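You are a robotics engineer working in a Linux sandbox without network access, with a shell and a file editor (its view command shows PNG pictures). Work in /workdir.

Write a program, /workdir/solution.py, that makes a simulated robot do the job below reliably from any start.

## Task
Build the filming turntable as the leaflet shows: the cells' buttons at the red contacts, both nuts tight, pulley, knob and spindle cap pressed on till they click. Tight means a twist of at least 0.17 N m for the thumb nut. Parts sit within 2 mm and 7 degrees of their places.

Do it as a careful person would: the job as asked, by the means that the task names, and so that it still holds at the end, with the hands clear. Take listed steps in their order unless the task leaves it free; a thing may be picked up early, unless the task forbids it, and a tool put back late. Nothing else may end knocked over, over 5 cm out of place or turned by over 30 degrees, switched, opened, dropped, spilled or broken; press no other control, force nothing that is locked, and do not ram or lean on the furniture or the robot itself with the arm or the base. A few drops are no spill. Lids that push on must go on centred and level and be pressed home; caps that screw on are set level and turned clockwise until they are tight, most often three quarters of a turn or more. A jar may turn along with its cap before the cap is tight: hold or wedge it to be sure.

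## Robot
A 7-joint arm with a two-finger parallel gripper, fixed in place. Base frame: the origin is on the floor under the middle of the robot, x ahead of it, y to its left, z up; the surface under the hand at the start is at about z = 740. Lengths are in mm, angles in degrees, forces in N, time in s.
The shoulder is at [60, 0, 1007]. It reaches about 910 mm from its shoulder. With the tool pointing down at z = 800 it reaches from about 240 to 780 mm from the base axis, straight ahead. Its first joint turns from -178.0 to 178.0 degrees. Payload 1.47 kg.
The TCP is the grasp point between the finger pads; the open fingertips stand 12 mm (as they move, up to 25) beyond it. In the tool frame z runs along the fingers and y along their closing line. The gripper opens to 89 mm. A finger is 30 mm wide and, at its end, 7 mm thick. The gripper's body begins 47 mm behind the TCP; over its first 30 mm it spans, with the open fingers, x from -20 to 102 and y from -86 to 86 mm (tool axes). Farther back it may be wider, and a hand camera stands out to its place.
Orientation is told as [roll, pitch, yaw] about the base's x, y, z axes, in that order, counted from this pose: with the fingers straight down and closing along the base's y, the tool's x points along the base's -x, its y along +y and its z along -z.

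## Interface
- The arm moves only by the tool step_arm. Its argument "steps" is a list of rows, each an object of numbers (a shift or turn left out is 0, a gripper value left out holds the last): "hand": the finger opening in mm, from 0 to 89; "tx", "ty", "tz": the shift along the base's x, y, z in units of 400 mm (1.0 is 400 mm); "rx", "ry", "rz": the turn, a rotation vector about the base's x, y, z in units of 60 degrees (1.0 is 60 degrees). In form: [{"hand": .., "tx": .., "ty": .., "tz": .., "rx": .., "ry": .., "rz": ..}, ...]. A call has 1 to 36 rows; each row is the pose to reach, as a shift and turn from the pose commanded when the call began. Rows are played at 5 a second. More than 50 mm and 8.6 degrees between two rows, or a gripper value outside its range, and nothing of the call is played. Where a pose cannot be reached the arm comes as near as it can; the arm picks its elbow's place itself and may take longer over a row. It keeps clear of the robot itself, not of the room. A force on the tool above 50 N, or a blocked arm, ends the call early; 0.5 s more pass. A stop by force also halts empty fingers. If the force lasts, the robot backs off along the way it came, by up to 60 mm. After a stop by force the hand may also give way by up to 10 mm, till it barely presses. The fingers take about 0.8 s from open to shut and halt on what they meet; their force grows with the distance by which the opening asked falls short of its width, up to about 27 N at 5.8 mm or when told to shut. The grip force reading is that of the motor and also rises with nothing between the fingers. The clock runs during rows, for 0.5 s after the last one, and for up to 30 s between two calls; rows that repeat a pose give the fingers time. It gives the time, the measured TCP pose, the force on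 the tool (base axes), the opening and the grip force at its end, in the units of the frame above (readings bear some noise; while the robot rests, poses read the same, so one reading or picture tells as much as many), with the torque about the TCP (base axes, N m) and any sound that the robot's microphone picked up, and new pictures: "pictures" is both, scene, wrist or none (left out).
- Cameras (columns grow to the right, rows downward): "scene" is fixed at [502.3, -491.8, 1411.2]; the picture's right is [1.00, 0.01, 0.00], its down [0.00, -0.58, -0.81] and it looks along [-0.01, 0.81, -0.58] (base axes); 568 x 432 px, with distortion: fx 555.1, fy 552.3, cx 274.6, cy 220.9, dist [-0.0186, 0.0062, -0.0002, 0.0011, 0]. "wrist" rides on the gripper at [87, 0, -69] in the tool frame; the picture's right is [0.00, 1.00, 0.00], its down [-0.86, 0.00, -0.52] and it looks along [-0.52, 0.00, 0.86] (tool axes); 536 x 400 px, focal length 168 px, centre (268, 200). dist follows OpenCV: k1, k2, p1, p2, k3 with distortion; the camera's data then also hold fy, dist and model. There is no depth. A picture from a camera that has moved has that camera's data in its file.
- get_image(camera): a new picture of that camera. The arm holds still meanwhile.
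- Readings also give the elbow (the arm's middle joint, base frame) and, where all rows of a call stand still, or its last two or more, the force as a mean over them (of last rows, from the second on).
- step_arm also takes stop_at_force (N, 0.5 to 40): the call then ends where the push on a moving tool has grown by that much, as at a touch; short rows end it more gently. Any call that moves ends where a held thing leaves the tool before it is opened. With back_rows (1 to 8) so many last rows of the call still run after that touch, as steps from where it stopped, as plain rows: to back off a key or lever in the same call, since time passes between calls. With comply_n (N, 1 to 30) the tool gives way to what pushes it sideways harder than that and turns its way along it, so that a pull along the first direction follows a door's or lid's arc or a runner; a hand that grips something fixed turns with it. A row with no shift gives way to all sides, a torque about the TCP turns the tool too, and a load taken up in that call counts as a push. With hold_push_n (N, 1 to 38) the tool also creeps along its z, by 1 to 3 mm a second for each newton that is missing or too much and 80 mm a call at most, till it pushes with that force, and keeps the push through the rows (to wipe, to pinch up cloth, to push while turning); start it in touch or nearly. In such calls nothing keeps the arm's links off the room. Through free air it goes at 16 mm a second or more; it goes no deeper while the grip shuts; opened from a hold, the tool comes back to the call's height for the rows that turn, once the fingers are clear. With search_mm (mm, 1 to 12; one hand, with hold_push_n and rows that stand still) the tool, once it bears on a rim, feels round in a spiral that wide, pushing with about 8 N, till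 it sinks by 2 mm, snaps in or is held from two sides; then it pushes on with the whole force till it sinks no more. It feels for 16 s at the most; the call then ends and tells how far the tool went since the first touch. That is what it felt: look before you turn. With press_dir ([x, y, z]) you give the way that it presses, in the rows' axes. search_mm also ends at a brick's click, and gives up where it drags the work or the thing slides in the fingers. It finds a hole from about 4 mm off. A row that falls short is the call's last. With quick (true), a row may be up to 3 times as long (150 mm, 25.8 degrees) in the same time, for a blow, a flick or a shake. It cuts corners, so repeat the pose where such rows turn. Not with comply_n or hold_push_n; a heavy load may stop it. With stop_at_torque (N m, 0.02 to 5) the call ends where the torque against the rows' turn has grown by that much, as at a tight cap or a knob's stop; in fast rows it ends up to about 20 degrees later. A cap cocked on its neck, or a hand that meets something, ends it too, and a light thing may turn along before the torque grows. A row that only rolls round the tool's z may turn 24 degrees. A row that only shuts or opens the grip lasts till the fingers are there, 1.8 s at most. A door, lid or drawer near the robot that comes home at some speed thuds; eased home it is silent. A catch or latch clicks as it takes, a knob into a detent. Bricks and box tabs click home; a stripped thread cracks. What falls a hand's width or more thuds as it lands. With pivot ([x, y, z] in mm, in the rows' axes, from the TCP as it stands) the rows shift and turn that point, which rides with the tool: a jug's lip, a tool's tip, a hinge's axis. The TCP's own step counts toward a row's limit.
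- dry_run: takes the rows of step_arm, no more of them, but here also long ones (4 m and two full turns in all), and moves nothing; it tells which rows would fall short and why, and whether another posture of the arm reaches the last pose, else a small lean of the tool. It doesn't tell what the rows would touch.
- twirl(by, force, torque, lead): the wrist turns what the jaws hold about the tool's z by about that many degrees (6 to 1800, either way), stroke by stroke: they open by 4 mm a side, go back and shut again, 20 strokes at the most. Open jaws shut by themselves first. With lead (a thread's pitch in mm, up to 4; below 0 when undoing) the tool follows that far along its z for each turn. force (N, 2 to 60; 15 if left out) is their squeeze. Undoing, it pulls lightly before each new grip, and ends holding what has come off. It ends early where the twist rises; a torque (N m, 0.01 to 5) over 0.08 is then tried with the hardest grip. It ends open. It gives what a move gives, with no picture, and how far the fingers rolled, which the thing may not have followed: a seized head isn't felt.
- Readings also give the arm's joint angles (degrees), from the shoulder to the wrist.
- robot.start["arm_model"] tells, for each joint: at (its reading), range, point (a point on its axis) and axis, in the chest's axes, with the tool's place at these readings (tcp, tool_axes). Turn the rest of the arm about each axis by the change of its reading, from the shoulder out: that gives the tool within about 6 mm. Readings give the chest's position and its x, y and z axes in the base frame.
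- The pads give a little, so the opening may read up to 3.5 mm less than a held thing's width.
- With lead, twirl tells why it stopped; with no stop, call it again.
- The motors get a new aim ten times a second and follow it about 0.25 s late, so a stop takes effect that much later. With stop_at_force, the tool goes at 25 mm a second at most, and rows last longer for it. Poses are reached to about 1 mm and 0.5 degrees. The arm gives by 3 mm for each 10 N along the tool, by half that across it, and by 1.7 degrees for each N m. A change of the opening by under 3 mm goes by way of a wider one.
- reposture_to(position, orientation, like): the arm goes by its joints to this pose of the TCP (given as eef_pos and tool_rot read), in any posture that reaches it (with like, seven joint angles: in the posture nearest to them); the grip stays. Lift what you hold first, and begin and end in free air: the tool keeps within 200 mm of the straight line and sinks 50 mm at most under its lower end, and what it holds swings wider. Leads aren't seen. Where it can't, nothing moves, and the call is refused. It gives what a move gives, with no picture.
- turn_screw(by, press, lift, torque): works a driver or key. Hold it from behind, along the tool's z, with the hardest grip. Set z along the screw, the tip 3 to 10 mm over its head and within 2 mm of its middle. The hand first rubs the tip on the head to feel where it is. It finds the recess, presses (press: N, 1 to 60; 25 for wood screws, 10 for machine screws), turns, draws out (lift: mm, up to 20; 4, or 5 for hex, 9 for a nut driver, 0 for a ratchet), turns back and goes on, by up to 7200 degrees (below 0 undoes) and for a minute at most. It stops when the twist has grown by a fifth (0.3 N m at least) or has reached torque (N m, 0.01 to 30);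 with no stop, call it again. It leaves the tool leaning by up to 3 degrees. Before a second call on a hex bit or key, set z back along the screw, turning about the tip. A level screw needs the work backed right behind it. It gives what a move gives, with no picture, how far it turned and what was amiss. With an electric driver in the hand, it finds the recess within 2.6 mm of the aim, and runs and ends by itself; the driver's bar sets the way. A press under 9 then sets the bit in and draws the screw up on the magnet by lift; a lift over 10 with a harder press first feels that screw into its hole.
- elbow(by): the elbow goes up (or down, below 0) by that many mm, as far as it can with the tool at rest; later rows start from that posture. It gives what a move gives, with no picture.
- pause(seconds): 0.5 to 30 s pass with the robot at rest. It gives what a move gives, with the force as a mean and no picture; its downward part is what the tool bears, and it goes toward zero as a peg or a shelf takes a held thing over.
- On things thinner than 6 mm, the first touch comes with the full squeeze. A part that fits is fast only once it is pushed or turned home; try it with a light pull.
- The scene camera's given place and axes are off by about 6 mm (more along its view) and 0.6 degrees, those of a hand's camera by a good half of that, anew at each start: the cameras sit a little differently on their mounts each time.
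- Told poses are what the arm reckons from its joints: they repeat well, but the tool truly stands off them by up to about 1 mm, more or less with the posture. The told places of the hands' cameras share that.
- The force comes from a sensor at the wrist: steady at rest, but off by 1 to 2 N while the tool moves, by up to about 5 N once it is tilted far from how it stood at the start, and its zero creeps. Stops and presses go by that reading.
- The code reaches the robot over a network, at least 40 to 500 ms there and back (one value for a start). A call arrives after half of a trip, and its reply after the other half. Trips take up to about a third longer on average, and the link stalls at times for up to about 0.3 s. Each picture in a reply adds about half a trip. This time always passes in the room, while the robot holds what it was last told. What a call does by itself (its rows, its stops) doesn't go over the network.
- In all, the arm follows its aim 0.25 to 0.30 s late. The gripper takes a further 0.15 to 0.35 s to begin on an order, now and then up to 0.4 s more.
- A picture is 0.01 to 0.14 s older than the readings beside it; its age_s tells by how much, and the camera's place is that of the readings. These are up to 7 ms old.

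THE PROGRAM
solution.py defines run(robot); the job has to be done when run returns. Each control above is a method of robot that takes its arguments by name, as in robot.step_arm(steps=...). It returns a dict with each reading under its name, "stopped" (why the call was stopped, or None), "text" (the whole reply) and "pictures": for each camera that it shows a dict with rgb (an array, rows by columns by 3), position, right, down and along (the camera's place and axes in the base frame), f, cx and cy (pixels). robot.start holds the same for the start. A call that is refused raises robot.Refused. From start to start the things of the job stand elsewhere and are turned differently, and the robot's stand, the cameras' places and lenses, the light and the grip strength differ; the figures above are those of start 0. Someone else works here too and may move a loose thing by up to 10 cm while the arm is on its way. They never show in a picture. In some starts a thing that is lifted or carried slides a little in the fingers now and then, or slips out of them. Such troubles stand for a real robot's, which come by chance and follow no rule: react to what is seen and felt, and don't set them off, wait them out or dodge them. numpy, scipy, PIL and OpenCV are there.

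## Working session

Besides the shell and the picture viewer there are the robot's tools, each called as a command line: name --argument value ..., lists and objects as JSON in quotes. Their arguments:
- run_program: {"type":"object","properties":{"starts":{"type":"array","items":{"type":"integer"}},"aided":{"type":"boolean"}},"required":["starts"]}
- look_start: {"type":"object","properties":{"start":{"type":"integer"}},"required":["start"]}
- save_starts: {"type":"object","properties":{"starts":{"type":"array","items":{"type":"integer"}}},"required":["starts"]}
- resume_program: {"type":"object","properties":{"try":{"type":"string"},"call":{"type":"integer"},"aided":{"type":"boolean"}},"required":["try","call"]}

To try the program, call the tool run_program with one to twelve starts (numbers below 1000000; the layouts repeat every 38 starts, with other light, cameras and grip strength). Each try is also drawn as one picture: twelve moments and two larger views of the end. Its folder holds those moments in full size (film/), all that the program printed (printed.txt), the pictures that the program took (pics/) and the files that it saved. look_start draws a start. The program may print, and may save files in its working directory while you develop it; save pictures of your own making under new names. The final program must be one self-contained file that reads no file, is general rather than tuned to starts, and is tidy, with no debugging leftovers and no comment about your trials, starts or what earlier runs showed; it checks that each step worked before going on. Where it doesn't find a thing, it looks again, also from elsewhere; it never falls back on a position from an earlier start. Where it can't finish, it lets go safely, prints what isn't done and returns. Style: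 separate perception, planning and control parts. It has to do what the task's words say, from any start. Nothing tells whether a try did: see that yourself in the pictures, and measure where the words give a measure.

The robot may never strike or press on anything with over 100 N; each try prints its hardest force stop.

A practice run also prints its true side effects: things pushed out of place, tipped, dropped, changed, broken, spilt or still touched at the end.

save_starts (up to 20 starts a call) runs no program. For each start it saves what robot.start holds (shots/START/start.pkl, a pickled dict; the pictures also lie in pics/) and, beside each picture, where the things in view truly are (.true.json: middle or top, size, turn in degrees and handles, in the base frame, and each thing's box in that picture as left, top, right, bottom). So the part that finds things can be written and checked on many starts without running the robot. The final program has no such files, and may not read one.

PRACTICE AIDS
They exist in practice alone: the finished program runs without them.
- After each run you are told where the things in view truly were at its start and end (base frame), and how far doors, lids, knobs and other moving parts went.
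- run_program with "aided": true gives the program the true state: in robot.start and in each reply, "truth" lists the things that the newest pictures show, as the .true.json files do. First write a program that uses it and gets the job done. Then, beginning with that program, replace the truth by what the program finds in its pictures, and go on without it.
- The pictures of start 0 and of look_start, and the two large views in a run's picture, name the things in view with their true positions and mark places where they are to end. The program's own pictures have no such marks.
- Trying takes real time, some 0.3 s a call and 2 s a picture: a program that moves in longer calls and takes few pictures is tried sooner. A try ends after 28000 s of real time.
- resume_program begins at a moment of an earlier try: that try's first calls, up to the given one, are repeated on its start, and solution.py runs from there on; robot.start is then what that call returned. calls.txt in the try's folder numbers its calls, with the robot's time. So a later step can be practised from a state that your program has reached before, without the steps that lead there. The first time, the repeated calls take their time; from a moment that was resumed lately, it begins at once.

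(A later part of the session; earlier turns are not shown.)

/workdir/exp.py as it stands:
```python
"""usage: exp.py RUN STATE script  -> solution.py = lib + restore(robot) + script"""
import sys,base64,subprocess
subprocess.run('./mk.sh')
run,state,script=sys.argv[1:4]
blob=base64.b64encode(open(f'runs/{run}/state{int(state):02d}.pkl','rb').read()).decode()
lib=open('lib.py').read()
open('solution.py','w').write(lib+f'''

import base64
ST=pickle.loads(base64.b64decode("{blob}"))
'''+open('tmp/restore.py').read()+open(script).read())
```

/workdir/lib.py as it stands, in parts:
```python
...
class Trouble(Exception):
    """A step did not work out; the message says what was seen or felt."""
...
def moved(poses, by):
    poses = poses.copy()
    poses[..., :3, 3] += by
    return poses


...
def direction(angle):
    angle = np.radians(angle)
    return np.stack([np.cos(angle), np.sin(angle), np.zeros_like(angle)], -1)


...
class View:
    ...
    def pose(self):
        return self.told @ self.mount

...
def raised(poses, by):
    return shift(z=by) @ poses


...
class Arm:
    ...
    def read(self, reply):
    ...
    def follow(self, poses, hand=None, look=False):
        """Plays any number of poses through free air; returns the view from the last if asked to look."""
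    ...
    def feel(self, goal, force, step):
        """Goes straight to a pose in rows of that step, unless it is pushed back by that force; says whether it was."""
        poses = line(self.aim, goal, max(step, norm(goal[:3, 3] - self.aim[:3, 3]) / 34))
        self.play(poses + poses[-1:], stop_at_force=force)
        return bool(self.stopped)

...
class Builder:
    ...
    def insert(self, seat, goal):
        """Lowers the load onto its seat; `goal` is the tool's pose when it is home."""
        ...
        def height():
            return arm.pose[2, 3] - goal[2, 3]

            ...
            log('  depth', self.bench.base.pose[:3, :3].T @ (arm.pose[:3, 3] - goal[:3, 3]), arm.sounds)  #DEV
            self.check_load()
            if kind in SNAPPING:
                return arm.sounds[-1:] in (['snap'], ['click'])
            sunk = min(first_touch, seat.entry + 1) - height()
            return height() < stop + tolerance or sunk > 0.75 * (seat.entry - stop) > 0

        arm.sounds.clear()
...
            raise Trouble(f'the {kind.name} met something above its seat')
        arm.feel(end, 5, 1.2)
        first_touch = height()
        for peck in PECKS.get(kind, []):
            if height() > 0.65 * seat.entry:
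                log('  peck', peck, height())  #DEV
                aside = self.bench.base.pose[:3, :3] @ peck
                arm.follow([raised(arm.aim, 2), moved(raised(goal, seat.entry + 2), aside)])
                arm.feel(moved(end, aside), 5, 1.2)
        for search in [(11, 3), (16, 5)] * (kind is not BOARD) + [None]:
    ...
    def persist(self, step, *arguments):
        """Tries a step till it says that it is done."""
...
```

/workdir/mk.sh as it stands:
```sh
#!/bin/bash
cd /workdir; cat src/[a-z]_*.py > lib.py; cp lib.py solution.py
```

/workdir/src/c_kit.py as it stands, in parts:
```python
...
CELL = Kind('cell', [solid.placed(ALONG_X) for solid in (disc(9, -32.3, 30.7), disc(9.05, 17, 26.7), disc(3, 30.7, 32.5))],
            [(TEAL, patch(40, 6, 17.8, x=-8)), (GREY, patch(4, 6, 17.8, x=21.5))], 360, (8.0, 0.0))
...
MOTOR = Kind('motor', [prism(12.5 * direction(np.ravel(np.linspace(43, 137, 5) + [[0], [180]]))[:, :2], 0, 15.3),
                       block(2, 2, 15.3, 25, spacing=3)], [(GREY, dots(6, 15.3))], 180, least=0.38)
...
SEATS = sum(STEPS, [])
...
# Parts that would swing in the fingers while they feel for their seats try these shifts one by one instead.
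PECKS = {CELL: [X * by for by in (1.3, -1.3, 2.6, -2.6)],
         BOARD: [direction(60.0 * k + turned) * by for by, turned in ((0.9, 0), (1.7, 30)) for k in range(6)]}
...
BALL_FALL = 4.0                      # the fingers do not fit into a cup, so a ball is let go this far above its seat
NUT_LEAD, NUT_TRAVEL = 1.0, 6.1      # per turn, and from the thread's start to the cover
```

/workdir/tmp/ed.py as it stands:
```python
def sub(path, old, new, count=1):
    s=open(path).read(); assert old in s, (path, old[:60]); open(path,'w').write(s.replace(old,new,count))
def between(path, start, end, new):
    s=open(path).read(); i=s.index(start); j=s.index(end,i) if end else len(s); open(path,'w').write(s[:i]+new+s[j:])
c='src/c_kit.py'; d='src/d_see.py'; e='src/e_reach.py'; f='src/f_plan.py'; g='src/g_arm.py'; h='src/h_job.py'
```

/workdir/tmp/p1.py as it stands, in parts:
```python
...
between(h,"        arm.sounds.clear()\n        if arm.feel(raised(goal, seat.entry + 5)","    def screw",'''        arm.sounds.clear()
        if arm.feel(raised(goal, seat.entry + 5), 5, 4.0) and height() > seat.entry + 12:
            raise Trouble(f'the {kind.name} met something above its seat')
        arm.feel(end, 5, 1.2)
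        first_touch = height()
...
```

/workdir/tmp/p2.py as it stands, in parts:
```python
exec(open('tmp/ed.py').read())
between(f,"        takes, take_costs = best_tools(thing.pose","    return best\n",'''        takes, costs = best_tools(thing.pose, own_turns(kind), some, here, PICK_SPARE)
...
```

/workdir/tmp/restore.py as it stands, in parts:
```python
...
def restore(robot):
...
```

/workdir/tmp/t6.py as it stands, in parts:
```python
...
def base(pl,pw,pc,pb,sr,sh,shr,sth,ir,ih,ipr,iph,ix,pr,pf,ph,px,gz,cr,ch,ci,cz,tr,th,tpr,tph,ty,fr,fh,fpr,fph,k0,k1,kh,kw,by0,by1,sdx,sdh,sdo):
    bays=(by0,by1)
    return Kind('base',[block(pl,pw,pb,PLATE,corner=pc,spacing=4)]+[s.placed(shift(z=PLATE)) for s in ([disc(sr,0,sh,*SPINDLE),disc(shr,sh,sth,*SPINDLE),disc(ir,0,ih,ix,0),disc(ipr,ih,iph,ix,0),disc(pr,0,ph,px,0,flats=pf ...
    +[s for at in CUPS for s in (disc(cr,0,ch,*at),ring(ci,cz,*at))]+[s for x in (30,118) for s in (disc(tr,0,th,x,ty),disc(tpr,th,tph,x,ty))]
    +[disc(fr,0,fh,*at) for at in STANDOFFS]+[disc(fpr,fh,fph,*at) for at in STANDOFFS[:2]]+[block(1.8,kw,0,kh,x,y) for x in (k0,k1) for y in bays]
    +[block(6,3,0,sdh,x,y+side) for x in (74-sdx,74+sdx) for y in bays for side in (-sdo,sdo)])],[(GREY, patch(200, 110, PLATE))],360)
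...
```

```bash
cd /workdir; cp -r src tmp/src_old7; cat tmp/restore.py; python - <<'E'
exec(open('tmp/ed.py').read())
sub(c,"BALL_FALL = 4.0 ","SIDESTEPS = {MOTOR: -2.0 * X}        # how far off its seat a part comes down, to pass the cover's edge\nBALL_FALL = 4.0 ")
sub(h,"""        if arm.feel(raised(goal, seat.entry + 5), 5, 4.0) and height() > seat.entry + 12:
            raise Trouble(f'the {kind.name} met something above its seat')
""","""        above = [raised(goal, seat.entry + 5)]
        if kind in SIDESTEPS:
            aside = self.bench.base.pose[:3, :3] @ SIDESTEPS[kind]
            arm.follow([moved(arm.aim, aside)])
            above.insert(0, moved(above[0], aside))
        if any(arm.feel(pose, 5, 4.0) for pose in above) and height() > seat.entry + 12:
            raise Trouble(f'the {kind.name} met something above its seat')
""")
E
cat > tmp/s1.py <<'E'
def run(robot):
    b=restore(robot)
    seat=[s for s in SEATS if s.kind is MOTOR][0]
    b.seat=seat
    b.persist(b.install,seat)
E
python exp.py 027_start180 7 tmp/s1.py
```

```text
KINDS={k.name:k for k in list(KIT)+[BASE,TRAY,LEAFLET,*BYSTANDERS]}
def restore(robot):
    if 'wrist' not in (robot.start.get('pictures') or {}):
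        robot.start=dict(robot.start); robot.start['pictures']=robot.get_image(camera='wrist')['pictures']
    b=Builder(robot); n=b.bench
    b.arm.mount[:]=ST['mount']; n.table=ST['table']; n.base=Thing(BASE,ST['base'])
    n.fixtures=[Thing(KINDS[k],p,s) for k,p,s in ST['fixtures']]; n.loose=[Thing(KINDS[k],p,s) for k,p,s in ST['loose']]
    n.filled=[SEATS[k] for k in ST['filled']]
    n.ground=ST.get('ground',NO_LOAD)
    return b
```

resume_program --try "027_start180" --call 231 --aided true

```text
start 180: the program ran to its end; ended at 736 s after 17 calls; force stops 0; side effects: none; picture: runs/029_start180/film.png
truly, at the start (base frame, mm): turntable base middle [475.0, 439.0, 773.0], turned -47.0 degrees; small motor middle [225.0, 484.0, 752.0], turned 52.0 degrees; idler wheel middle [140.0, 614.0, 747.0], turned -172.0 degrees; thrust bearing middle [290.0, 449.0, 744.0], turned 147.0 degrees; drive wheel middle [139.0, 478.0, 748.0], turned -129.0 degrees; steel ball middle [557.0, 115.0, 748.0], turned -112.0 degrees; steel ball middle [384.0, 196.0, 748.0], turned 107.0 degrees; steel ball middle [476.0, 193.0, 748.0], turned 28.0 degrees; steel ball middle [457.0, 103.0, 748.0], turned -89.0 degrees; cell cover middle [677.0, 290.0, 759.0], turned -42.0 degrees; control board middle [351.0, 363.0, 751.0], turned 139.0 degrees; turntable platter middle [268.0, 664.0, 747.0], turned 45.0 degrees; walnut riser middle [346.0, 569.0, 757.0], turned 46.0 degrees; drive pulley middle [229.0, 350.0, 746.0], turned -109.0 degrees; teal cell middle [573.0, 237.0, 757.0], turned -42.0 degrees; teal cell middle [636.0, 181.0, 757.0], turned -42.0 degrees
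truly, at the end (base frame, mm): turntable base middle [475.0, 439.0, 773.0], turned -48.0 degrees; small motor middle [481.0, 431.0, 762.0], turned 132.0 degrees; idler wheel middle [140.0, 614.0, 747.0], turned -172.0 degrees; thrust bearing middle [439.0, 478.0, 762.0], turned 145.0 degrees; drive wheel middle [139.0, 478.0, 748.0], turned -129.0 degrees; steel ball middle [557.0, 115.0, 748.0], turned -112.0 degrees; steel ball middle [384.0, 196.0, 748.0], turned 107.0 degrees; steel ball middle [476.0, 193.0, 748.0], turned 28.0 degrees; steel ball middle [457.0, 103.0, 748.0], turned -89.0 degrees; cell cover middle [549.0, 408.0, 777.0], turned -48.0 degrees; control board middle [501.0, 354.0, 769.0], turned -48.0 degrees; turntable platter middle [268.0, 664.0, 747.0], turned 45.0 degrees; walnut riser middle [346.0, 569.0, 757.0], turned 46.0 degrees; drive pulley middle [229.0, 350.0, 746.0], turned -109.0 degrees; teal cell middle [539.0, 398.0, 763.0], turned -48.0 degrees; thumb nut middle [580.0, 375.0, 785.0], turned -54.0 degrees
```

```bash
cd /workdir; cut -c1-230 runs/029_start180/log.txt | tail -32; python exp.py 027_start175 7 tmp/s1.py
```

```text
     695.9 P2 [164.4 411.5 818.6] w 88.7 0.1 F [0.3 0.8 0.2] T [-0.11  0.06  0.01] 
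  seen drive wheel [139.13 477.72 740.3 ] [0.14 0.26 0.  ] 0.91 0
  seen motor [225.59 483.36 740.3 ] [0.03 0.62 0.  ] 0.64 0
  plan 4.66 [519.58  70.81 772.46  -0.     0.   -16.05] [603.38  46.5  782.46  -0.    -0.    85.97] [-9.   -0.   32.16] 24.8
     698.6 P3 [230.9 491.1 800.1] w 46.4 0.1 F [ 0.2  0.6 -0.1] T [-0.09  0.05  0.02] 
  last look 0.65 0.41
  TRUTH small motor [ 0.19  0.76 -0.8 ] yaw -4 tilt 0
     700.2  [230.8 491.  800.1] w 32.5 0.0 F [0.5 0.6 0.2] T [-0.09  0.09  0.02] 
     703.5  [230.8 491.2 772.4] w 32.5 0.0 F [0.4 0.8 0.2] T [-0.12  0.07  0.02] 
     705.1 P4 [230.7 491.1 772.4] w 24.8 28.1 F [0.4 0.6 0.4] T [-0.1   0.08  0.02] 
  gripped [-0.22  0.21 -0.05] width 24.8 24.8
     707.0  [230.4 491.1 792.4] w 24.8 28.2 F [ 0.5  0.6 -0.4] T [-0.09  0.09  0.01] 
     712.2 P5 [474.8 437.9 822.8] w 24.8 28.0 F [ 0.7  0.4 -0.4] T [-0.07  0.12  0.01] 
  slide 0.0 0 0.29 still [0.29] best 0.0 0 0.29
  TRUTH small motor [ 0.01  0.07 -0.22] yaw -3 tilt 0
  shows base [0.79 0.96] [ 0.15 -0.05  0.  ]
  squared -4.5
  base [0.1  0.   0.22] -0.11 [0.73]
     714.0  [473.8 440.1 823. ] w 24.8 27.9 F [ 0.4  0.8 -0.4] T [-0.11  0.07  0.01] 
     716.6  [473.6 438.2 792.6] w 24.8 27.7 F [ 0.6  0.6 -0.1] T [-0.1   0.1   0.01] 
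     717.7  [474.6 437.3 792.7] w 24.8 27.7 F [ 0.5  0.4 -0.3] T [-0.07  0.08  0.01] 
     719.9  [474.7 437.8 788.2] w 24.8 28.4 F [0.4 0.4 0.3] T [-0.1   0.12  0.01] stopped in row 7: the force on the tool changed by as much as was aske
  depth [-0.44  0.75  5.78] []
     725.9  [474.  437.4 781.6] w 24.8 28.1 F [0.1 0.4 1.5] T [-0.05  0.08  0.02] stopped in row 5: it sank and bears again, or is held from two sides;  the tool went since the first touch: [-0.8, -0.5, -6.6]
  depth [-0.61 -0.04 -0.82] []
     727.4  [473.9 437.4 781.5] w 29.6 0.0 F [ 0.7  0.4 -0.2] T [-0.06  0.11  0.01] 
     729.6  [473.9 437.6 816.8] w 29.6 0.2 F [ 0.7  0.6 -0.3] T [-0.09  0.12  0.01] 
     733.7 P6 [444.  346.1 828.5] w 88.7 0.0 F [0.6 0.9 0. ] T [-0.13  0.1   0.02] 
     735.8 P7 [396.5 393.3 828.1] w 88.7 0.0 F [ 0.5  0.6 -0.1] T [-0.09  0.08  0.01] 
  base [ 0.19 -0.03 -0.11] 0.15 [0.74 0.74]
  examined [ 0.21 -0.29 -0.13] -1.6 score 0.7 nominal 0.6
  TRUTH small motor [-0.47 -0.55 -0.8 ] yaw 179 tilt 0
```

resume_program --try "027_start175" --call 212 --aided true

```text
start 175: the program ran to its end; ended at 758 s after 39 calls; force stops 0; side effects: none; picture: runs/030_start175/film.png
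truly, at the start (base frame, mm): turntable base middle [373.0, 426.0, 773.0], turned -45.0 degrees; small motor middle [472.0, 93.0, 752.0], turned -171.0 degrees; idler wheel middle [117.0, 416.0, 747.0], turned 93.0 degrees; thrust bearing middle [248.0, 312.0, 744.0], turned -70.0 degrees; drive wheel middle [114.0, 520.0, 748.0], turned -135.0 degrees; steel ball middle [458.0, 489.0, 748.0], turned 125.0 degrees; steel ball middle [675.0, 339.0, 748.0], turned -175.0 degrees; steel ball middle [290.0, 211.0, 748.0], turned 140.0 degrees; steel ball middle [286.0, 399.0, 748.0], turned -48.0 degrees; cell cover middle [613.0, 248.0, 759.0], turned -51.0 degrees; control board middle [673.0, 154.0, 755.0], turned -167.0 degrees; turntable platter middle [224.0, 586.0, 747.0], turned -45.0 degrees; walnut riser middle [163.0, 465.0, 757.0], turned -44.0 degrees; drive pulley middle [243.0, 399.0, 746.0], turned -38.0 degrees; teal cell middle [503.0, 212.0, 757.0], turned -51.0 degrees; teal cell middle [556.0, 147.0, 757.0], turned -51.0 degrees
truly, at the end (base frame, mm): turntable base middle [373.0, 425.0, 773.0], turned -45.0 degrees; small motor middle [380.0, 419.0, 762.0], turned -45.0 degrees; idler wheel middle [117.0, 416.0, 747.0], turned 93.0 degrees; thrust bearing middle [336.0, 463.0, 762.0], turned -70.0 degrees; drive wheel middle [114.0, 520.0, 748.0], turned -135.0 degrees; steel ball middle [458.0, 489.0, 748.0], turned 125.0 degrees; steel ball middle [675.0, 339.0, 748.0], turned -175.0 degrees; steel ball middle [290.0, 211.0, 748.0], turned 140.0 degrees; steel ball middle [286.0, 399.0, 748.0], turned -48.0 degrees; cell cover middle [449.0, 398.0, 777.0], turned 134.0 degrees; control board middle [402.0, 342.0, 769.0], turned -45.0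 degrees; turntable platter middle [224.0, 586.0, 747.0], turned -45.0 degrees; walnut riser middle [163.0, 465.0, 757.0], turned -44.0 degrees; drive pulley middle [243.0, 399.0, 746.0], turned -38.0 degrees; thumb nut middle [419.0, 428.0, 785.0], turned 17.0 degrees; thumb nut middle [481.0, 366.0, 785.0], turned -36.0 degrees
Trying again: the motor does not go home
```

```bash
cd /workdir; cut -c1-230 runs/030_start175/log.txt | head -80
```

```text
     655.7 P0 [317.8 303.8 835.5] w 88.8 0.1 F [-0.5 -0.4 -0.4] T [ 0.05 -0.09  0.02] 
     658.8 P1 [395.8  41.5 819.6] w 88.8 0.0 F [-0.5 -0.5  0.2] T [ 0.08 -0.09  0.02] 
     660.7 P2 [381.  107.1 819.7] w 88.8 0.1 F [-0.8 -0.7 -0.3] T [ 0.1  -0.15  0.02] 
  seen motor [472.38  93.28 741.3 ] [-0.56  0.18  0.  ] 0.69 0
  plan 6.67 [427.8   12.71 773.46  -0.     0.    -2.66] [527.97  53.18 783.46   0.     0.    81.88] [-5.    0.   32.16] 24.8
     663.8 P3 [477.4  93.7 801.4] w 46.7 0.1 F [-0.8 -0.5 -0.3] T [ 0.07 -0.14  0.03] 
  last look 0.7 0.39
  TRUTH small motor [-0.39 -0.3  -1.8 ] yaw 179 tilt 0
     665.2  [477.3  93.8 801.5] w 32.7 0.1 F [-0.9 -0.7 -0.4] T [ 0.11 -0.15  0.02] 
     668.4  [476.9  94.8 773.6] w 32.7 0.0 F [-0.8 -0.5 -0.2] T [ 0.07 -0.13  0.03] 
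     669.8 P4 [476.9  94.8 773.7] w 24.8 28.3 F [-0.8 -0.6  0. ] T [ 0.12 -0.13  0.02] 
  gripped [0.19 0.6  0.23] width 24.8 24.8
     671.6  [476.8  94.5 793.8] w 24.8 28.1 F [-0.7 -0.5 -0.5] T [ 0.07 -0.13  0.03] 
     677.3 P5 [376.4 422.8 824.6] w 24.8 27.7 F [-0.8 -0.9 -0.4] T [ 0.14 -0.13  0.04] 
  slide 0.0 0 0.32 still [0.32] best 0.0 0 0.32
  TRUTH small motor [ 0.25  0.84 -1.7 ] yaw 179 tilt 1
  shows base [0.78 0.96] [ 0.02 -0.26  0.  ]
  squared 0.5
  base [ 0.24 -0.35  0.36] -0.35 [0.74]
     679.0  [374.6 424.2 824.8] w 24.8 28.4 F [-0.7 -0.6 -0.4] T [ 0.08 -0.12  0.03] 
     681.5  [375.1 423.3 793.9] w 24.8 28.2 F [-1.2 -0.3 -0.3] T [ 0.05 -0.21  0.03] 
     682.5  [375.9 421.9 794. ] w 24.8 28.0 F [-0.8 -0.7 -0.4] T [ 0.1  -0.13  0.03] 
     684.2  [376.1 422.1 789.9] w 24.8 27.9 F [-0.8 -0.5  0.2] T [ 0.05 -0.14  0.02] stopped in row 5: the force on the tool changed by as much as was aske
  depth [-0.54 -0.06  6.21] []
     691.8  [377.5 423.  789.3] w 24.8 27.7 F [-1.7 -1.7  0.9] T [ 0.06 -0.13  0.03] stopped in row 5: it sank and bears again, or is held from two sides;  the tool went since the first touch: [1.1, 0.4, -0.4]
  depth [-0.2   1.57  5.61] []
     698.6  [377.2 422.  788.2] w 25.1 27.6 F [-0.6 -0.9  0.3] T [ 0.1  -0.05  0.04] stopped in row 5: it sank and bears again, or is held from two sides;  the tool went since the first touch: [-0.5, -0.8, -1.0]
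  depth [0.3  0.65 4.51] []
!! trouble the motor does not go home call 14
     701.0  [377.8 422.5 817.9] w 25.1 28.2 F [-0.4 -0.6 -0.7] T [ 0.08 -0.09  0.02] 
     705.8 P6 [289.7 339.7 803.9] w 25.1 27.7 F [-0.9 -0.5 -0.2] T [ 0.07 -0.15  0.03] 
  slide 0.0 0 0.38 still [0.38] best 0.0 0 0.38
  TRUTH small motor [-0.65 -0.12  0.  ] yaw 178 tilt 8
     707.9  [289.6 339.2 782.8] w 25.1 27.7 F [-0.3 -0.4 -0.7] T [ 0.07 -0.06  0.03] 
     710.8  [289.9 339.9 774.1] w 25.1 27.9 F [-0.6 -0.6  0.3] T [ 0.09 -0.11  0.04] stopped in row 11: the force on the tool changed by as much as was ask
     712.2  [289.9 339.9 774. ] w 29.7 0.0 F [-0.8 -0.5 -0.2] T [ 0.08 -0.13  0.04] 
     714.3  [289.9 340.2 809.2] w 29.7 0.0 F [-0.5 -0.4 -0.3] T [ 0.06 -0.08  0.03] 
     716.3 P7 [356.6 330.9 872.5] w 88.8 0.0 F [-0.7 -0.8  0. ] T [ 0.11 -0.13  0.03] 
     718.5 P8 [288.3 381.7 872.2] w 88.8 0.0 F [-0.9 -0.9 -0.3] T [ 0.13 -0.14  0.03] 
  shows base [0.79 0.95] [-0.43  0.44  0.  ]
     721.1 P9 [266.6 245.1 819.5] w 88.8 0.0 F [-0.8 -0.7  0. ] T [ 0.1  -0.12  0.03] 
     723.0 P10 [211.5 282.9 819.7] w 88.8 0.0 F [-0.7 -0.7  0. ] T [ 0.11 -0.11  0.03] 
  seen knob [304.49 269.06 741.3 ] [ 0.42 -1.17  0.  ] 0.91 0
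  seen motor [287.16 336.19 741.3 ] [0.17 0.78 0.  ] 0.66 0
  plan 4.57 [414.73  56.02 773.46  -0.    -0.     2.78] [528.41  53.56 783.46   0.     0.    81.14] [-9.    0.   32.16] 24.8
     725.7 P11 [292.2 344.  801.5] w 47.2 0.0 F [-0.9 -0.8 -0.1] T [ 0.13 -0.14  0.03] 
  last look 0.67 0.35
  TRUTH small motor [-0.29  0.07 -1.8 ] yaw -180 tilt 0
     727.1  [292.1 344.  801.4] w 33.2 0.1 F [-1.  -0.9  0. ] T [ 0.14 -0.16  0.03] 
     730.3  [292.  344.4 773.8] w 33.2 0.1 F [-0.9 -0.6 -0.2] T [ 0.08 -0.16  0.03] 
     732.0 P12 [292.1 344.4 773.9] w 24.8 27.7 F [-0.7 -0.7  0.2] T [ 0.09 -0.13  0.03] 
  gripped [-0.65  0.12  0.4 ] width 24.8 24.8
     733.7  [291.7 344.3 793.4] w 24.8 27.6 F [-0.8 -0.5 -0.4] T [ 0.07 -0.14  0.03] 
     737.8 P13 [373.1 425.7 827.4] w 24.8 27.9 F [-0.9 -0.8 -0.3] T [ 0.13 -0.15  0.03] 
  slide 0.0 0 0.38 still [0.38] best 0.0 0 0.38
  TRUTH small motor [ 0.81  0.47 -1.36] yaw -179 tilt 0
  shows base [0.77 0.96] [-0.32 -0.01  0.  ]
  squared 0.5
  base [-0.2  -0.06  0.31] -0.02 [0.73]
     739.5  [372.5 427.1 827.6] w 24.8 28.2 F [-1.1 -0.9 -0.4] T [ 0.14 -0.18  0.03] 
     742.1  [371.7 426.9 793.8] w 24.8 27.9 F [-0.9 -0.4 -0.5] T [ 0.07 -0.15  0.04] 
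     743.2  [373.3 425.1 793.4] w 24.8 28.0 F [-1.  -0.5 -0.2] T [ 0.08 -0.15  0.03] 
     745.2  [373.7 425.5 790. ] w 24.8 27.8 F [-1.  -0.7  0.1] T [ 0.06 -0.15  0.03] stopped in row 7: the force on the tool changed by as much as was aske
  depth [0.29 0.77 6.13] []
     748.7  [373.7 426.1 783.3] w 24.8 27.3 F [-0.7 -1.3  0.6] T [ 0.09 -0.19  0.03] stopped in row 5: it sank and bears again, or is held from two sides;  the tool went since the first touch: [-0.3, 0.2, -6.5]
  depth [-0.14  1.19 -0.57] []
     750.1  [373.6 426.1 783.3] w 29.7 0.0 F [-0.9 -0.7  0.1] T [ 0.11 -0.15  0.04] 
     752.2  [374.3 426.6 818.2] w 29.7 0.0 F [-0.9 -0.7 -0.2] T [ 0.12 -0.14  0.03] 
     756.0 P14 [355.2 329.8 829.9] w 88.8 0.0 F [-1.  -0.5 -0.5] T [ 0.09 -0.15  0.03] 
     758.0 P15 [301.5 370.8 829.6] w 88.8 0.1 F [-0.9 -0.3  0.1] T [ 0.05 -0.15  0.03] 
  base [ 0.13 -0.04  0.01] 0.11 [0.7  0.68]
  examined [-0.35 -0.01 -0.47] -1.9 score 0.68 nominal 0.64
  TRUTH small motor [-0.35  0.19 -1.8 ] yaw 0 tilt 0
```

```bash
cd /workdir; for r in runs/021_* runs/023_* runs/027_*; do echo "## $r"; awk '/^== motor/{f=1} /^== knob/{f=0} f' $r/log.txt | grep -E 'plan|TRUTH|squared|depth|trouble|slide' | sed -E 's/ +/ /g; s/small motor//' | cut -c1-140 | tr '\n' '|' | sed -E 's/plan ([0-9.]+) \[[^]]*\] \[[^]]*\]/plan \1/g; s/still \[[^|]*//g' | cut -c1-520; echo; done
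```

```text
## runs/021_start102
 plan 4.62 [ 9. -0. 32.16] 24.8| TRUTH  [-0.42 -0.24 -1. ] yaw 176 tilt 0| slide 0.0 0 0.53 | TRUTH  [-0.89 -0.24 -0.59] yaw 175 tilt 0| depth [0.27 0.99 6. ] []| depth [ 0.84 -0.81 -0.1 ] []| TRUTH  [-0.09 -0.68 -1. ] yaw 176 tilt 0|

## runs/021_start105
 plan 4.95 [ 9. -0. 32.16] 24.8| TRUTH  [-0.21 -0.25 -0.5 ] yaw 1 tilt 0| slide 0.0 0 0.36 | TRUTH  [-0.75 0.12 -1.01] yaw 1 tilt 1| depth [ 0.37 -0.09 7.03] []| depth [-1.44 0.6 0.23] []| TRUTH  [-0.25 0.24 -0.5 ] yaw -179 tilt 0|

## runs/021_start106
 plan 4.84 [ 9. -0. 32.16] 24.8| TRUTH  [ 0.33 -0.58 -1.5 ] yaw -1 tilt 0| slide 0.0 0 0.42 | TRUTH  [ 1.01 -0.23 -1.42] yaw -1 tilt 0| depth [0.12 0.42 6.1 ] []| depth [-3.34 -0.97 1.9 ] []| TRUTH  [-3.48 0.31 1.5 ] yaw -1 tilt 18| TRUTH  [-2.93 0.57 1.5 ] yaw -1 tilt 18| TRUTH  [ 0.96 0.66 -1.75] yaw 0 tilt 18| slide 0.0 0 0.37 | TRUTH  [ 0.16 -0.39 -1.73] yaw -1 tilt 18|!! trouble the motor was not seated call 270| plan 4.57 [ 9. -0. 32.16] 24.8| TRUTH  [ 0.22 1.04 -1.5 ] yaw -3 tilt 0| slide 0.0 0 0.52 | TRUTH 

## runs/021_start111
 plan 4.85 [-9. 0. 32.16] 24.8| TRUTH  [ 0.08 -1.64 -0.7 ] yaw 178 tilt 0| slide 0.0 0 0.23 | TRUTH  [-0.42 0.88 -0.27] yaw 178 tilt 0| depth [-0.28 0.96 -0.02] []| TRUTH  [-0.63 -0.07 -0.7 ] yaw 178 tilt 0|

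## runs/021_start113
 plan 4.63 [ 9. 0. 32.16] 24.8| TRUTH  [ 0.53 -1.14 -0.2 ] yaw 175 tilt 0| slide 0.0 0 0.41 | TRUTH  [2.02 0.77 0.74] yaw 174 tilt 0| depth [-0.2 0.29 5.32] []| depth [-1.69 0.08 2.12] []| TRUTH  [-0.41 0.74 3.8 ] yaw 175 tilt 15| TRUTH  [-0.36 0.93 3.8 ] yaw 175 tilt 15| TRUTH  [2.06 0.79 4.1 ] yaw 177 tilt 15| slide 0.0 0 0.3 | TRUTH  [0.88 0.05 3.53] yaw 178 tilt 14|!! trouble the motor was not seated call 283| plan 4.61 [ 9. -0. 32.16] 24.8| TRUTH  [-0.38 1.45 -0.2 ] yaw 173 tilt 0| slide 0.0 0 0.46 | TRUTH  [-

## runs/021_start76
 plan 4.79 [-9. 0. 32.16] 24.8| TRUTH  [ 0.18 0.77 -0.1 ] yaw 179 tilt 0| slide 0.0 0 0.29 | TRUTH  [0.45 0.01 0.37] yaw 179 tilt 0| depth [0.12 0.34 5.78] []| depth [ 0.28 -0.13 -0.42] []| TRUTH  [ 0.31 -0.49 -0.1 ] yaw 179 tilt 0|

## runs/021_start81
 plan 4.85 [-9. -0. 32.16] 24.8| TRUTH  [-0.24 -1.53 0.3 ] yaw -180 tilt 0| slide 0.0 0 0.41 | TRUTH  [-0.84 -0.01 1.24] yaw 179 tilt 0| depth [ 0.3 0.6 -0.35] []| TRUTH  [-1.11 0.4 0.3 ] yaw 179 tilt 0|

## runs/021_start85
 plan 5.02 [-9. 0. 32.16] 24.8| TRUTH  [ 0.69 0.22 -0.2 ] yaw 179 tilt 0| slide 3.25 0 0.31 | TRUTH  [ 1.05 -0.63 -3.31] yaw 178 tilt 3|!! trouble the motor met something above its seat call 289| slide 0.0 0 0.21 | TRUTH  [ 1.8 -0.34 -3.73] yaw 176 tilt 17| plan 4.59 [-9. 0. 32.16] 24.8| TRUTH  [ 0.06 -0.91 -0.2 ] yaw 174 tilt 0| slide 0.0 0 0.44 | TRUTH  [ 0.09 -0.72 0.7 ] yaw 174 tilt 0| depth [0.02 0.18 5.68] []| depth [-2.44 -0.29 1.38] []| TRUTH  [-3.63 -0.33 2.8 ] yaw 178 tilt 19| TRUTH  [-3.57 -0.29 2.8 ] ya

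## runs/021_start97
 TRUTH  [ 0.48 1.06 -0.15] yaw -2 tilt 0| slide 0.0 0 0.56 | TRUTH  [ 0.35 -0.93 0.07] yaw -8 tilt 0| plan 4.57 [ 9. -0. 32.16] 24.8| TRUTH  [-0.84 -0.31 -0.15] yaw -4 tilt 0|!! trouble the arm was stopped in row 19: the held thing left the tool; the commanded pose is now the measured one call 291| plan 7.08 [ 9. 0. 35.34] 24.8| TRUTH  [ 0.09 -1.12 0.15] yaw 179 tilt 0| slide 0.0 0 0.45 | TRUTH  [0.35 0.24 0.83] yaw 179 tilt 0| depth [ 0.43 -0.3 -0.28] []| TRUTH  [ 0.87 -0.52 -0.15] yaw 179 tilt 0|

## runs/021_start98
 plan 4.98 [-9. -0. 32.16] 24.8| TRUTH  [-0.7 -0.98 0.5 ] yaw 0 tilt 0| slide 0.0 0 0.46 | TRUTH  [-0.55 -0.53 1.26] yaw 0 tilt 0| depth [-0.73 0.25 5.92] []| depth [ 0.28 -0.13 -0.68] []| TRUTH  [-0.33 0.32 0.5 ] yaw 180 tilt 0|

## runs/023_start114
 plan 4.78 [-9. 0. 32.16] 24.8| TRUTH  [-0.24 -0.21 -0.6 ] yaw 180 tilt 0| slide 0.0 0 0.13 | TRUTH  [ 0.73 -0.57 -0.08] yaw -180 tilt 0| depth [1.58 0.11 5.82] []|!! trouble the motor does not go home call 253| slide 0.0 0 0.27 | TRUTH  [-0.85 0.4 -0.09] yaw -170 tilt 0| plan 4.61 [-9. -0. 32.16] 24.8| TRUTH  [-0.67 -0.31 -0.6 ] yaw 180 tilt 0| slide 0.0 0 0.31 | TRUTH  [-0.33 0.09 -0.03] yaw 180 tilt 0| depth [1.42 0.37 5.72] []|!! trouble the motor does not go home call 295| slide 0.0 0 0.49 | TRUTH  [-0.96 0.85

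## runs/023_start117
 plan 4.73 [-9. 0. 32.16] 24.8| TRUTH  [ 0.27 -0.93 0.1 ] yaw 179 tilt 0| slide 0.0 0 0.47 | TRUTH  [-0.82 -0.49 1.12] yaw 179 tilt 0| depth [-0.2 0.54 -0. ] []| TRUTH  [0.62 0.51 0.1 ] yaw 0 tilt 0|

## runs/023_start125
 plan 4.76 [-9. 0. 32.16] 24.8| TRUTH  [-0.01 1.39 -0.6 ] yaw 177 tilt 0|!! trouble the arm was stopped in row 10: the held thing left the tool; the commanded pose is now the measured one call 276| TRUTH  [ 1.19 0.82 -1.08] yaw 180 tilt 90| slide 0.0 0 0.45 | TRUTH  [ 0.69 0.09 -1.37] yaw 177 tilt 18| plan 4.87 [-9. 0. 32.16] 24.8| TRUTH  [ 0.87 0.03 -0.6 ] yaw 179 tilt 0| slide 0.0 0 0.46 | TRUTH  [ 0.96 -0.47 0.03] yaw 179 tilt 0| depth [-0.14 0.6 0.21] []| TRUTH  [-1.46 0.08 -0.6 ] yaw -1 tilt 0|

## runs/023_start129
 plan 4.76 [-9. 0. 32.16] 24.8| TRUTH  [ 0.05 -0.5 -0.2 ] yaw -1 tilt 0| slide 0.0 0 0.41 | TRUTH  [ 0.17 -0.16 0.58] yaw 0 tilt 0| depth [ 0.41 0.34 -0.3 ] []| TRUTH  [ 0.49 0.52 -0.2 ] yaw 180 tilt 0|

## runs/023_start132
 plan 4.99 [-9. -0. 32.16] 24.8| TRUTH  [ 0.8 -0.07 -0.9 ] yaw 0 tilt 0| slide 0.0 0 0.34 | TRUTH  [ 0.73 0.13 -0.2 ] yaw 0 tilt 1| depth [-1.56 0.68 0.1 ] []| TRUTH  [-0.17 0.41 -0.9 ] yaw -1 tilt 0|

## runs/023_start134

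## runs/023_start139
 plan 4.8 [ 9. -0. 32.16] 24.8| TRUTH  [ 0.34 -2.28 0.1 ] yaw 1 tilt 0| slide 0.0 0 0.4 | TRUTH  [ 1.56 -0.93 1.2 ] yaw 1 tilt 0| depth [-0.46 1.26 -0.1 ] []| TRUTH  [-1.67 0.63 0.1 ] yaw -179 tilt 0|

## runs/023_start146
 plan 4.74 [-9. -0. 32.16] 24.8| TRUTH  [-0.12 -1.16 -0.9 ] yaw -7 tilt 0| slide 0.0 0 0.56 | TRUTH  [-0.05 -0.32 -0.4 ] yaw -7 tilt 0| depth [ 1.58 -0.08 6.1 ] []|!! trouble the motor does not go home call 302| slide 0.0 0 0.58 | TRUTH  [ 0.04 0.34 -0.38] yaw -8 tilt 0| plan 4.63 [-9. -0. 32.16] 24.8| TRUTH  [-0.68 -0.48 -0.9 ] yaw -1 tilt 0| slide 3.25 0 0.58 | TRUTH  [-0.7 0.05 -3.27] yaw -3 tilt 2| depth [0.85 0.01 0.04] []| TRUTH  [ 0.22 -0.09 -0.9 ] yaw 178 tilt 0|

## runs/023_start148
 plan 4.76 [-9. 0. 32.16] 24.8| TRUTH  [-0.06 -0.92 -0.2 ] yaw 176 tilt 0| slide 0.0 0 0.48 | TRUTH  [0.12 0.03 0.65] yaw 176 tilt 0| depth [1.67 0.69 5.83] []|!! trouble the motor does not go home call 287| slide 0.0 0 0.62 | TRUTH  [-0.26 0.16 -0.11] yaw 176 tilt 2| plan 4.61 [-9. 0. 32.16] 24.8| TRUTH  [-0.42 0.82 -0.2 ] yaw 180 tilt 0| slide 0.0 0 0.56 | TRUTH  [-0.75 0.19 -0.04] yaw 179 tilt 0| depth [-0.75 0.68 -0.08] []| TRUTH  [ 0.06 0.53 -0.2 ] yaw -1 tilt 0|

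## runs/023_start150
 plan 4.95 [-9. -0. 32.16] 24.8| TRUTH  [-1.27 -0.03 0. ] yaw 1 tilt 0| slide 0.0 0 0.43 | TRUTH  [-2.08 -0.04 1.03] yaw 0 tilt 0| depth [-0.39 0.16 -0.07] []| TRUTH  [1.73 0.11 0. ] yaw -180 tilt 0|

## runs/027_start153
 plan 4.61 [-9. 0. 32.16] 24.8| TRUTH  [-0.65 0.05 -0.3 ] yaw -180 tilt 0| slide 0.0 0 0.4 | TRUTH  [-0.88 -0.46 0.5 ] yaw -179 tilt 0| squared 1.0| depth [-0.55 0.01 -0.3 ] []| TRUTH  [ 0.47 0.11 -0.3 ] yaw 0 tilt 0|

## runs/027_start154
 plan 4.84 [-9. 0. 32.16] 24.8| TRUTH  [-0.17 -0.36 -0.5 ] yaw 180 tilt 0| slide 0.0 0 0.45 | TRUTH  [-0.09 -0.55 0.25] yaw 179 tilt 0| squared -1.0| depth [-0.21 0.81 -0.15] []| TRUTH  [-0.65 -0.04 -0.5 ] yaw -180 tilt 0|

## runs/027_start158
!! trouble the fingers did not close on the motor as they should call 305|!! trouble the arm fell short of a pose call 315|!! trouble the arm fell short of a pose call 322| plan 4.95 [-9. 0. 32.16] 24.8| TRUTH  [ 0.06 -0.34 -1. ] yaw 179 tilt 0| slide 0.0 0 0.39 | TRUTH  [ 0.31 -0.19 -0.42] yaw 179 tilt 0| squared 0.0| depth [-0.18 0.45 5.44] []| depth [-0.39 0.23 -0.56] []| TRUTH  [ 0.43 0.29 -1. ] yaw 180 tilt 0|

## runs/027_start159
 plan 4.6 [-9. -0. 32.16] 24.8| TRUTH  [-0.67 -0.35 -1.1 ] yaw -179 tilt 0| slide 0.0 0 0.45 | TRUTH  [-0.42 0.69 -0.37] yaw -179 tilt 0| squared 1.5| depth [-0.23 0.56 6.15] []| depth [ 0.55 -0.74 -0.55] []| TRUTH  [ 0.97 -1.15 -1.1 ] yaw 0 tilt 0|

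## runs/027_start165
 plan 4.6 [ 9. -0. 32.16] 24.8| TRUTH  [ 0.18 0.5 -1.6 ] yaw -179 tilt 0| slide 0.0 0 0.42 | TRUTH  [-0.62 1.39 -1.41] yaw -180 tilt 0| squared -0.0| depth [0.24 0.45 0.53] []| TRUTH  [-0.24 0.62 -1.6 ] yaw -179 tilt 0|

## runs/027_start168
 plan 4.78 [-9. 0. 32.16] 24.8| TRUTH  [-0.19 -0.48 -0.8 ] yaw 179 tilt 0| slide 0.0 0 0.24 | TRUTH  [ 0.05 -0.6 -0.13] yaw 179 tilt 0| squared 0.5| depth [0.2 0.35 6.2 ] []| depth [-0.91 1.21 0.1 ] []| TRUTH  [-0.49 0.44 -0.8 ] yaw 179 tilt 0|

## runs/027_start169
 plan 4.78 [-9. 0. 32.16] 24.8| TRUTH  [-0.23 -0.33 -0.8 ] yaw -179 tilt 0| slide 0.0 0 0.42 | TRUTH  [-0.5 -0.17 0.02] yaw -180 tilt 0| squared 0.5| depth [0.19 0.75 0.07] []| TRUTH  [ 0.11 0.29 -0.8 ] yaw 1 tilt 0|

## runs/027_start171
 plan 4.73 [-9. -0. 32.16] 24.8| TRUTH  [ 1.47 -0.46 0.1 ] yaw -2 tilt 0| slide 0.0 0 0.5 | TRUTH  [ 0.11 -1.2 0.42] yaw -2 tilt 0| squared -1.5| depth [-0.09 0.76 5.88] []| depth [ 1.08 1.25 -1.12] []| TRUTH  [1.12 1.77 0.1 ] yaw 179 tilt 0|

## runs/027_start175
 plan 6.68 [-5. -0. 32.16] 24.8| TRUTH  [-0.62 -0.26 -1.8 ] yaw 180 tilt 0| slide 0.0 0 0.56 | TRUTH  [ 0.56 1.31 -1.32] yaw 179 tilt 1| squared 0.0|!! trouble the motor met something above its seat call 221| slide 0.0 0 0.7 | TRUTH  [-0.36 -0.39 -1.6 ] yaw 180 tilt 0| plan 4.57 [-9. -0. 32.16] 24.8| TRUTH  [-0.05 -0.19 -1.8 ] yaw -180 tilt 0| slide 0.0 0 0.49 | TRUTH  [ 0.08 0.75 -1.61] yaw 179 tilt 0| squared -0.5| depth [ 0.26 -0.07 6.21] []| depth [-0.38 0.85 -0.09] []| TRUTH  [-0.34 0.19 -1.8 ] yaw 0 tilt 0|

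## runs/027_start179
 plan 4.9 [-9. 0. 32.16] 24.8| TRUTH  [ 0.59 0.73 -0.4 ] yaw 179 tilt 0| slide 0.0 0 0.35 | TRUTH  [-0.15 -0.21 0.5 ] yaw 179 tilt 0| squared -0.5| depth [-0.58 0.19 0.01] []| TRUTH  [-0.22 -0.38 -0.4 ] yaw 0 tilt 0|

## runs/027_start180
 plan 4.66 [-9. -0. 32.16] 24.8| TRUTH  [ 0.12 0.71 -0.8 ] yaw -3 tilt 0| slide 0.0 0 0.27 | TRUTH  [-0.46 -0.32 -0.97] yaw -4 tilt 0| squared -3.0|!! trouble the motor met something above its seat call 240| slide 0.0 0 0.35 | TRUTH  [ 0.28 -0.12 -0.57] yaw -4 tilt 7| plan 4.6 [-9. -0. 32.16] 24.8| TRUTH  [-0.18 0.93 -0.8 ] yaw 0 tilt 0| slide 0.0 0 0.27 | TRUTH  [-0.1 -0.24 -0.43] yaw -2 tilt 0| squared -0.5| depth [0.29 0.58 5.95] []| depth [-1.38 -0.06 -1.15] []| TRUTH  [-0.41 -0.31 -0.8 ] yaw 180 tilt 0|

## runs/027_start183
 plan 4.71 [ 9. -0. 32.16] 24.8| TRUTH  [-0.79 0.57 -0.8 ] yaw 1 tilt 0| slide 0.0 0 0.32 | TRUTH  [-0.45 -0.4 -0.5 ] yaw 0 tilt 0| squared 0.0| depth [0.48 0.17 6. ] []| depth [ 0.89 -1.1 -0.6 ] []| TRUTH  [ 0.76 -1.39 -0.8 ] yaw 0 tilt 0|
```

```bash
cd /workdir; python - <<'E'
exec(open('tmp/ed.py').read())
sub(c,"""PECKS = {CELL: [X * by for by in (1.3, -1.3, 2.6, -2.6)],
""","""PECKS = {CELL: [X * by for by in (1.3, -1.3, 2.6, -2.6)], MOTOR: [direction(180 + 120.0 * k) * 0.9 for k in range(3)],
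""")
E
./mk.sh; python -c "import solution; print(solution.PECKS[solution.MOTOR])"
```

```text
[array([-0.9,  0. ,  0. ]), array([ 0.45, -0.78,  0.  ]), array([0.45, 0.78, 0.  ])]
```

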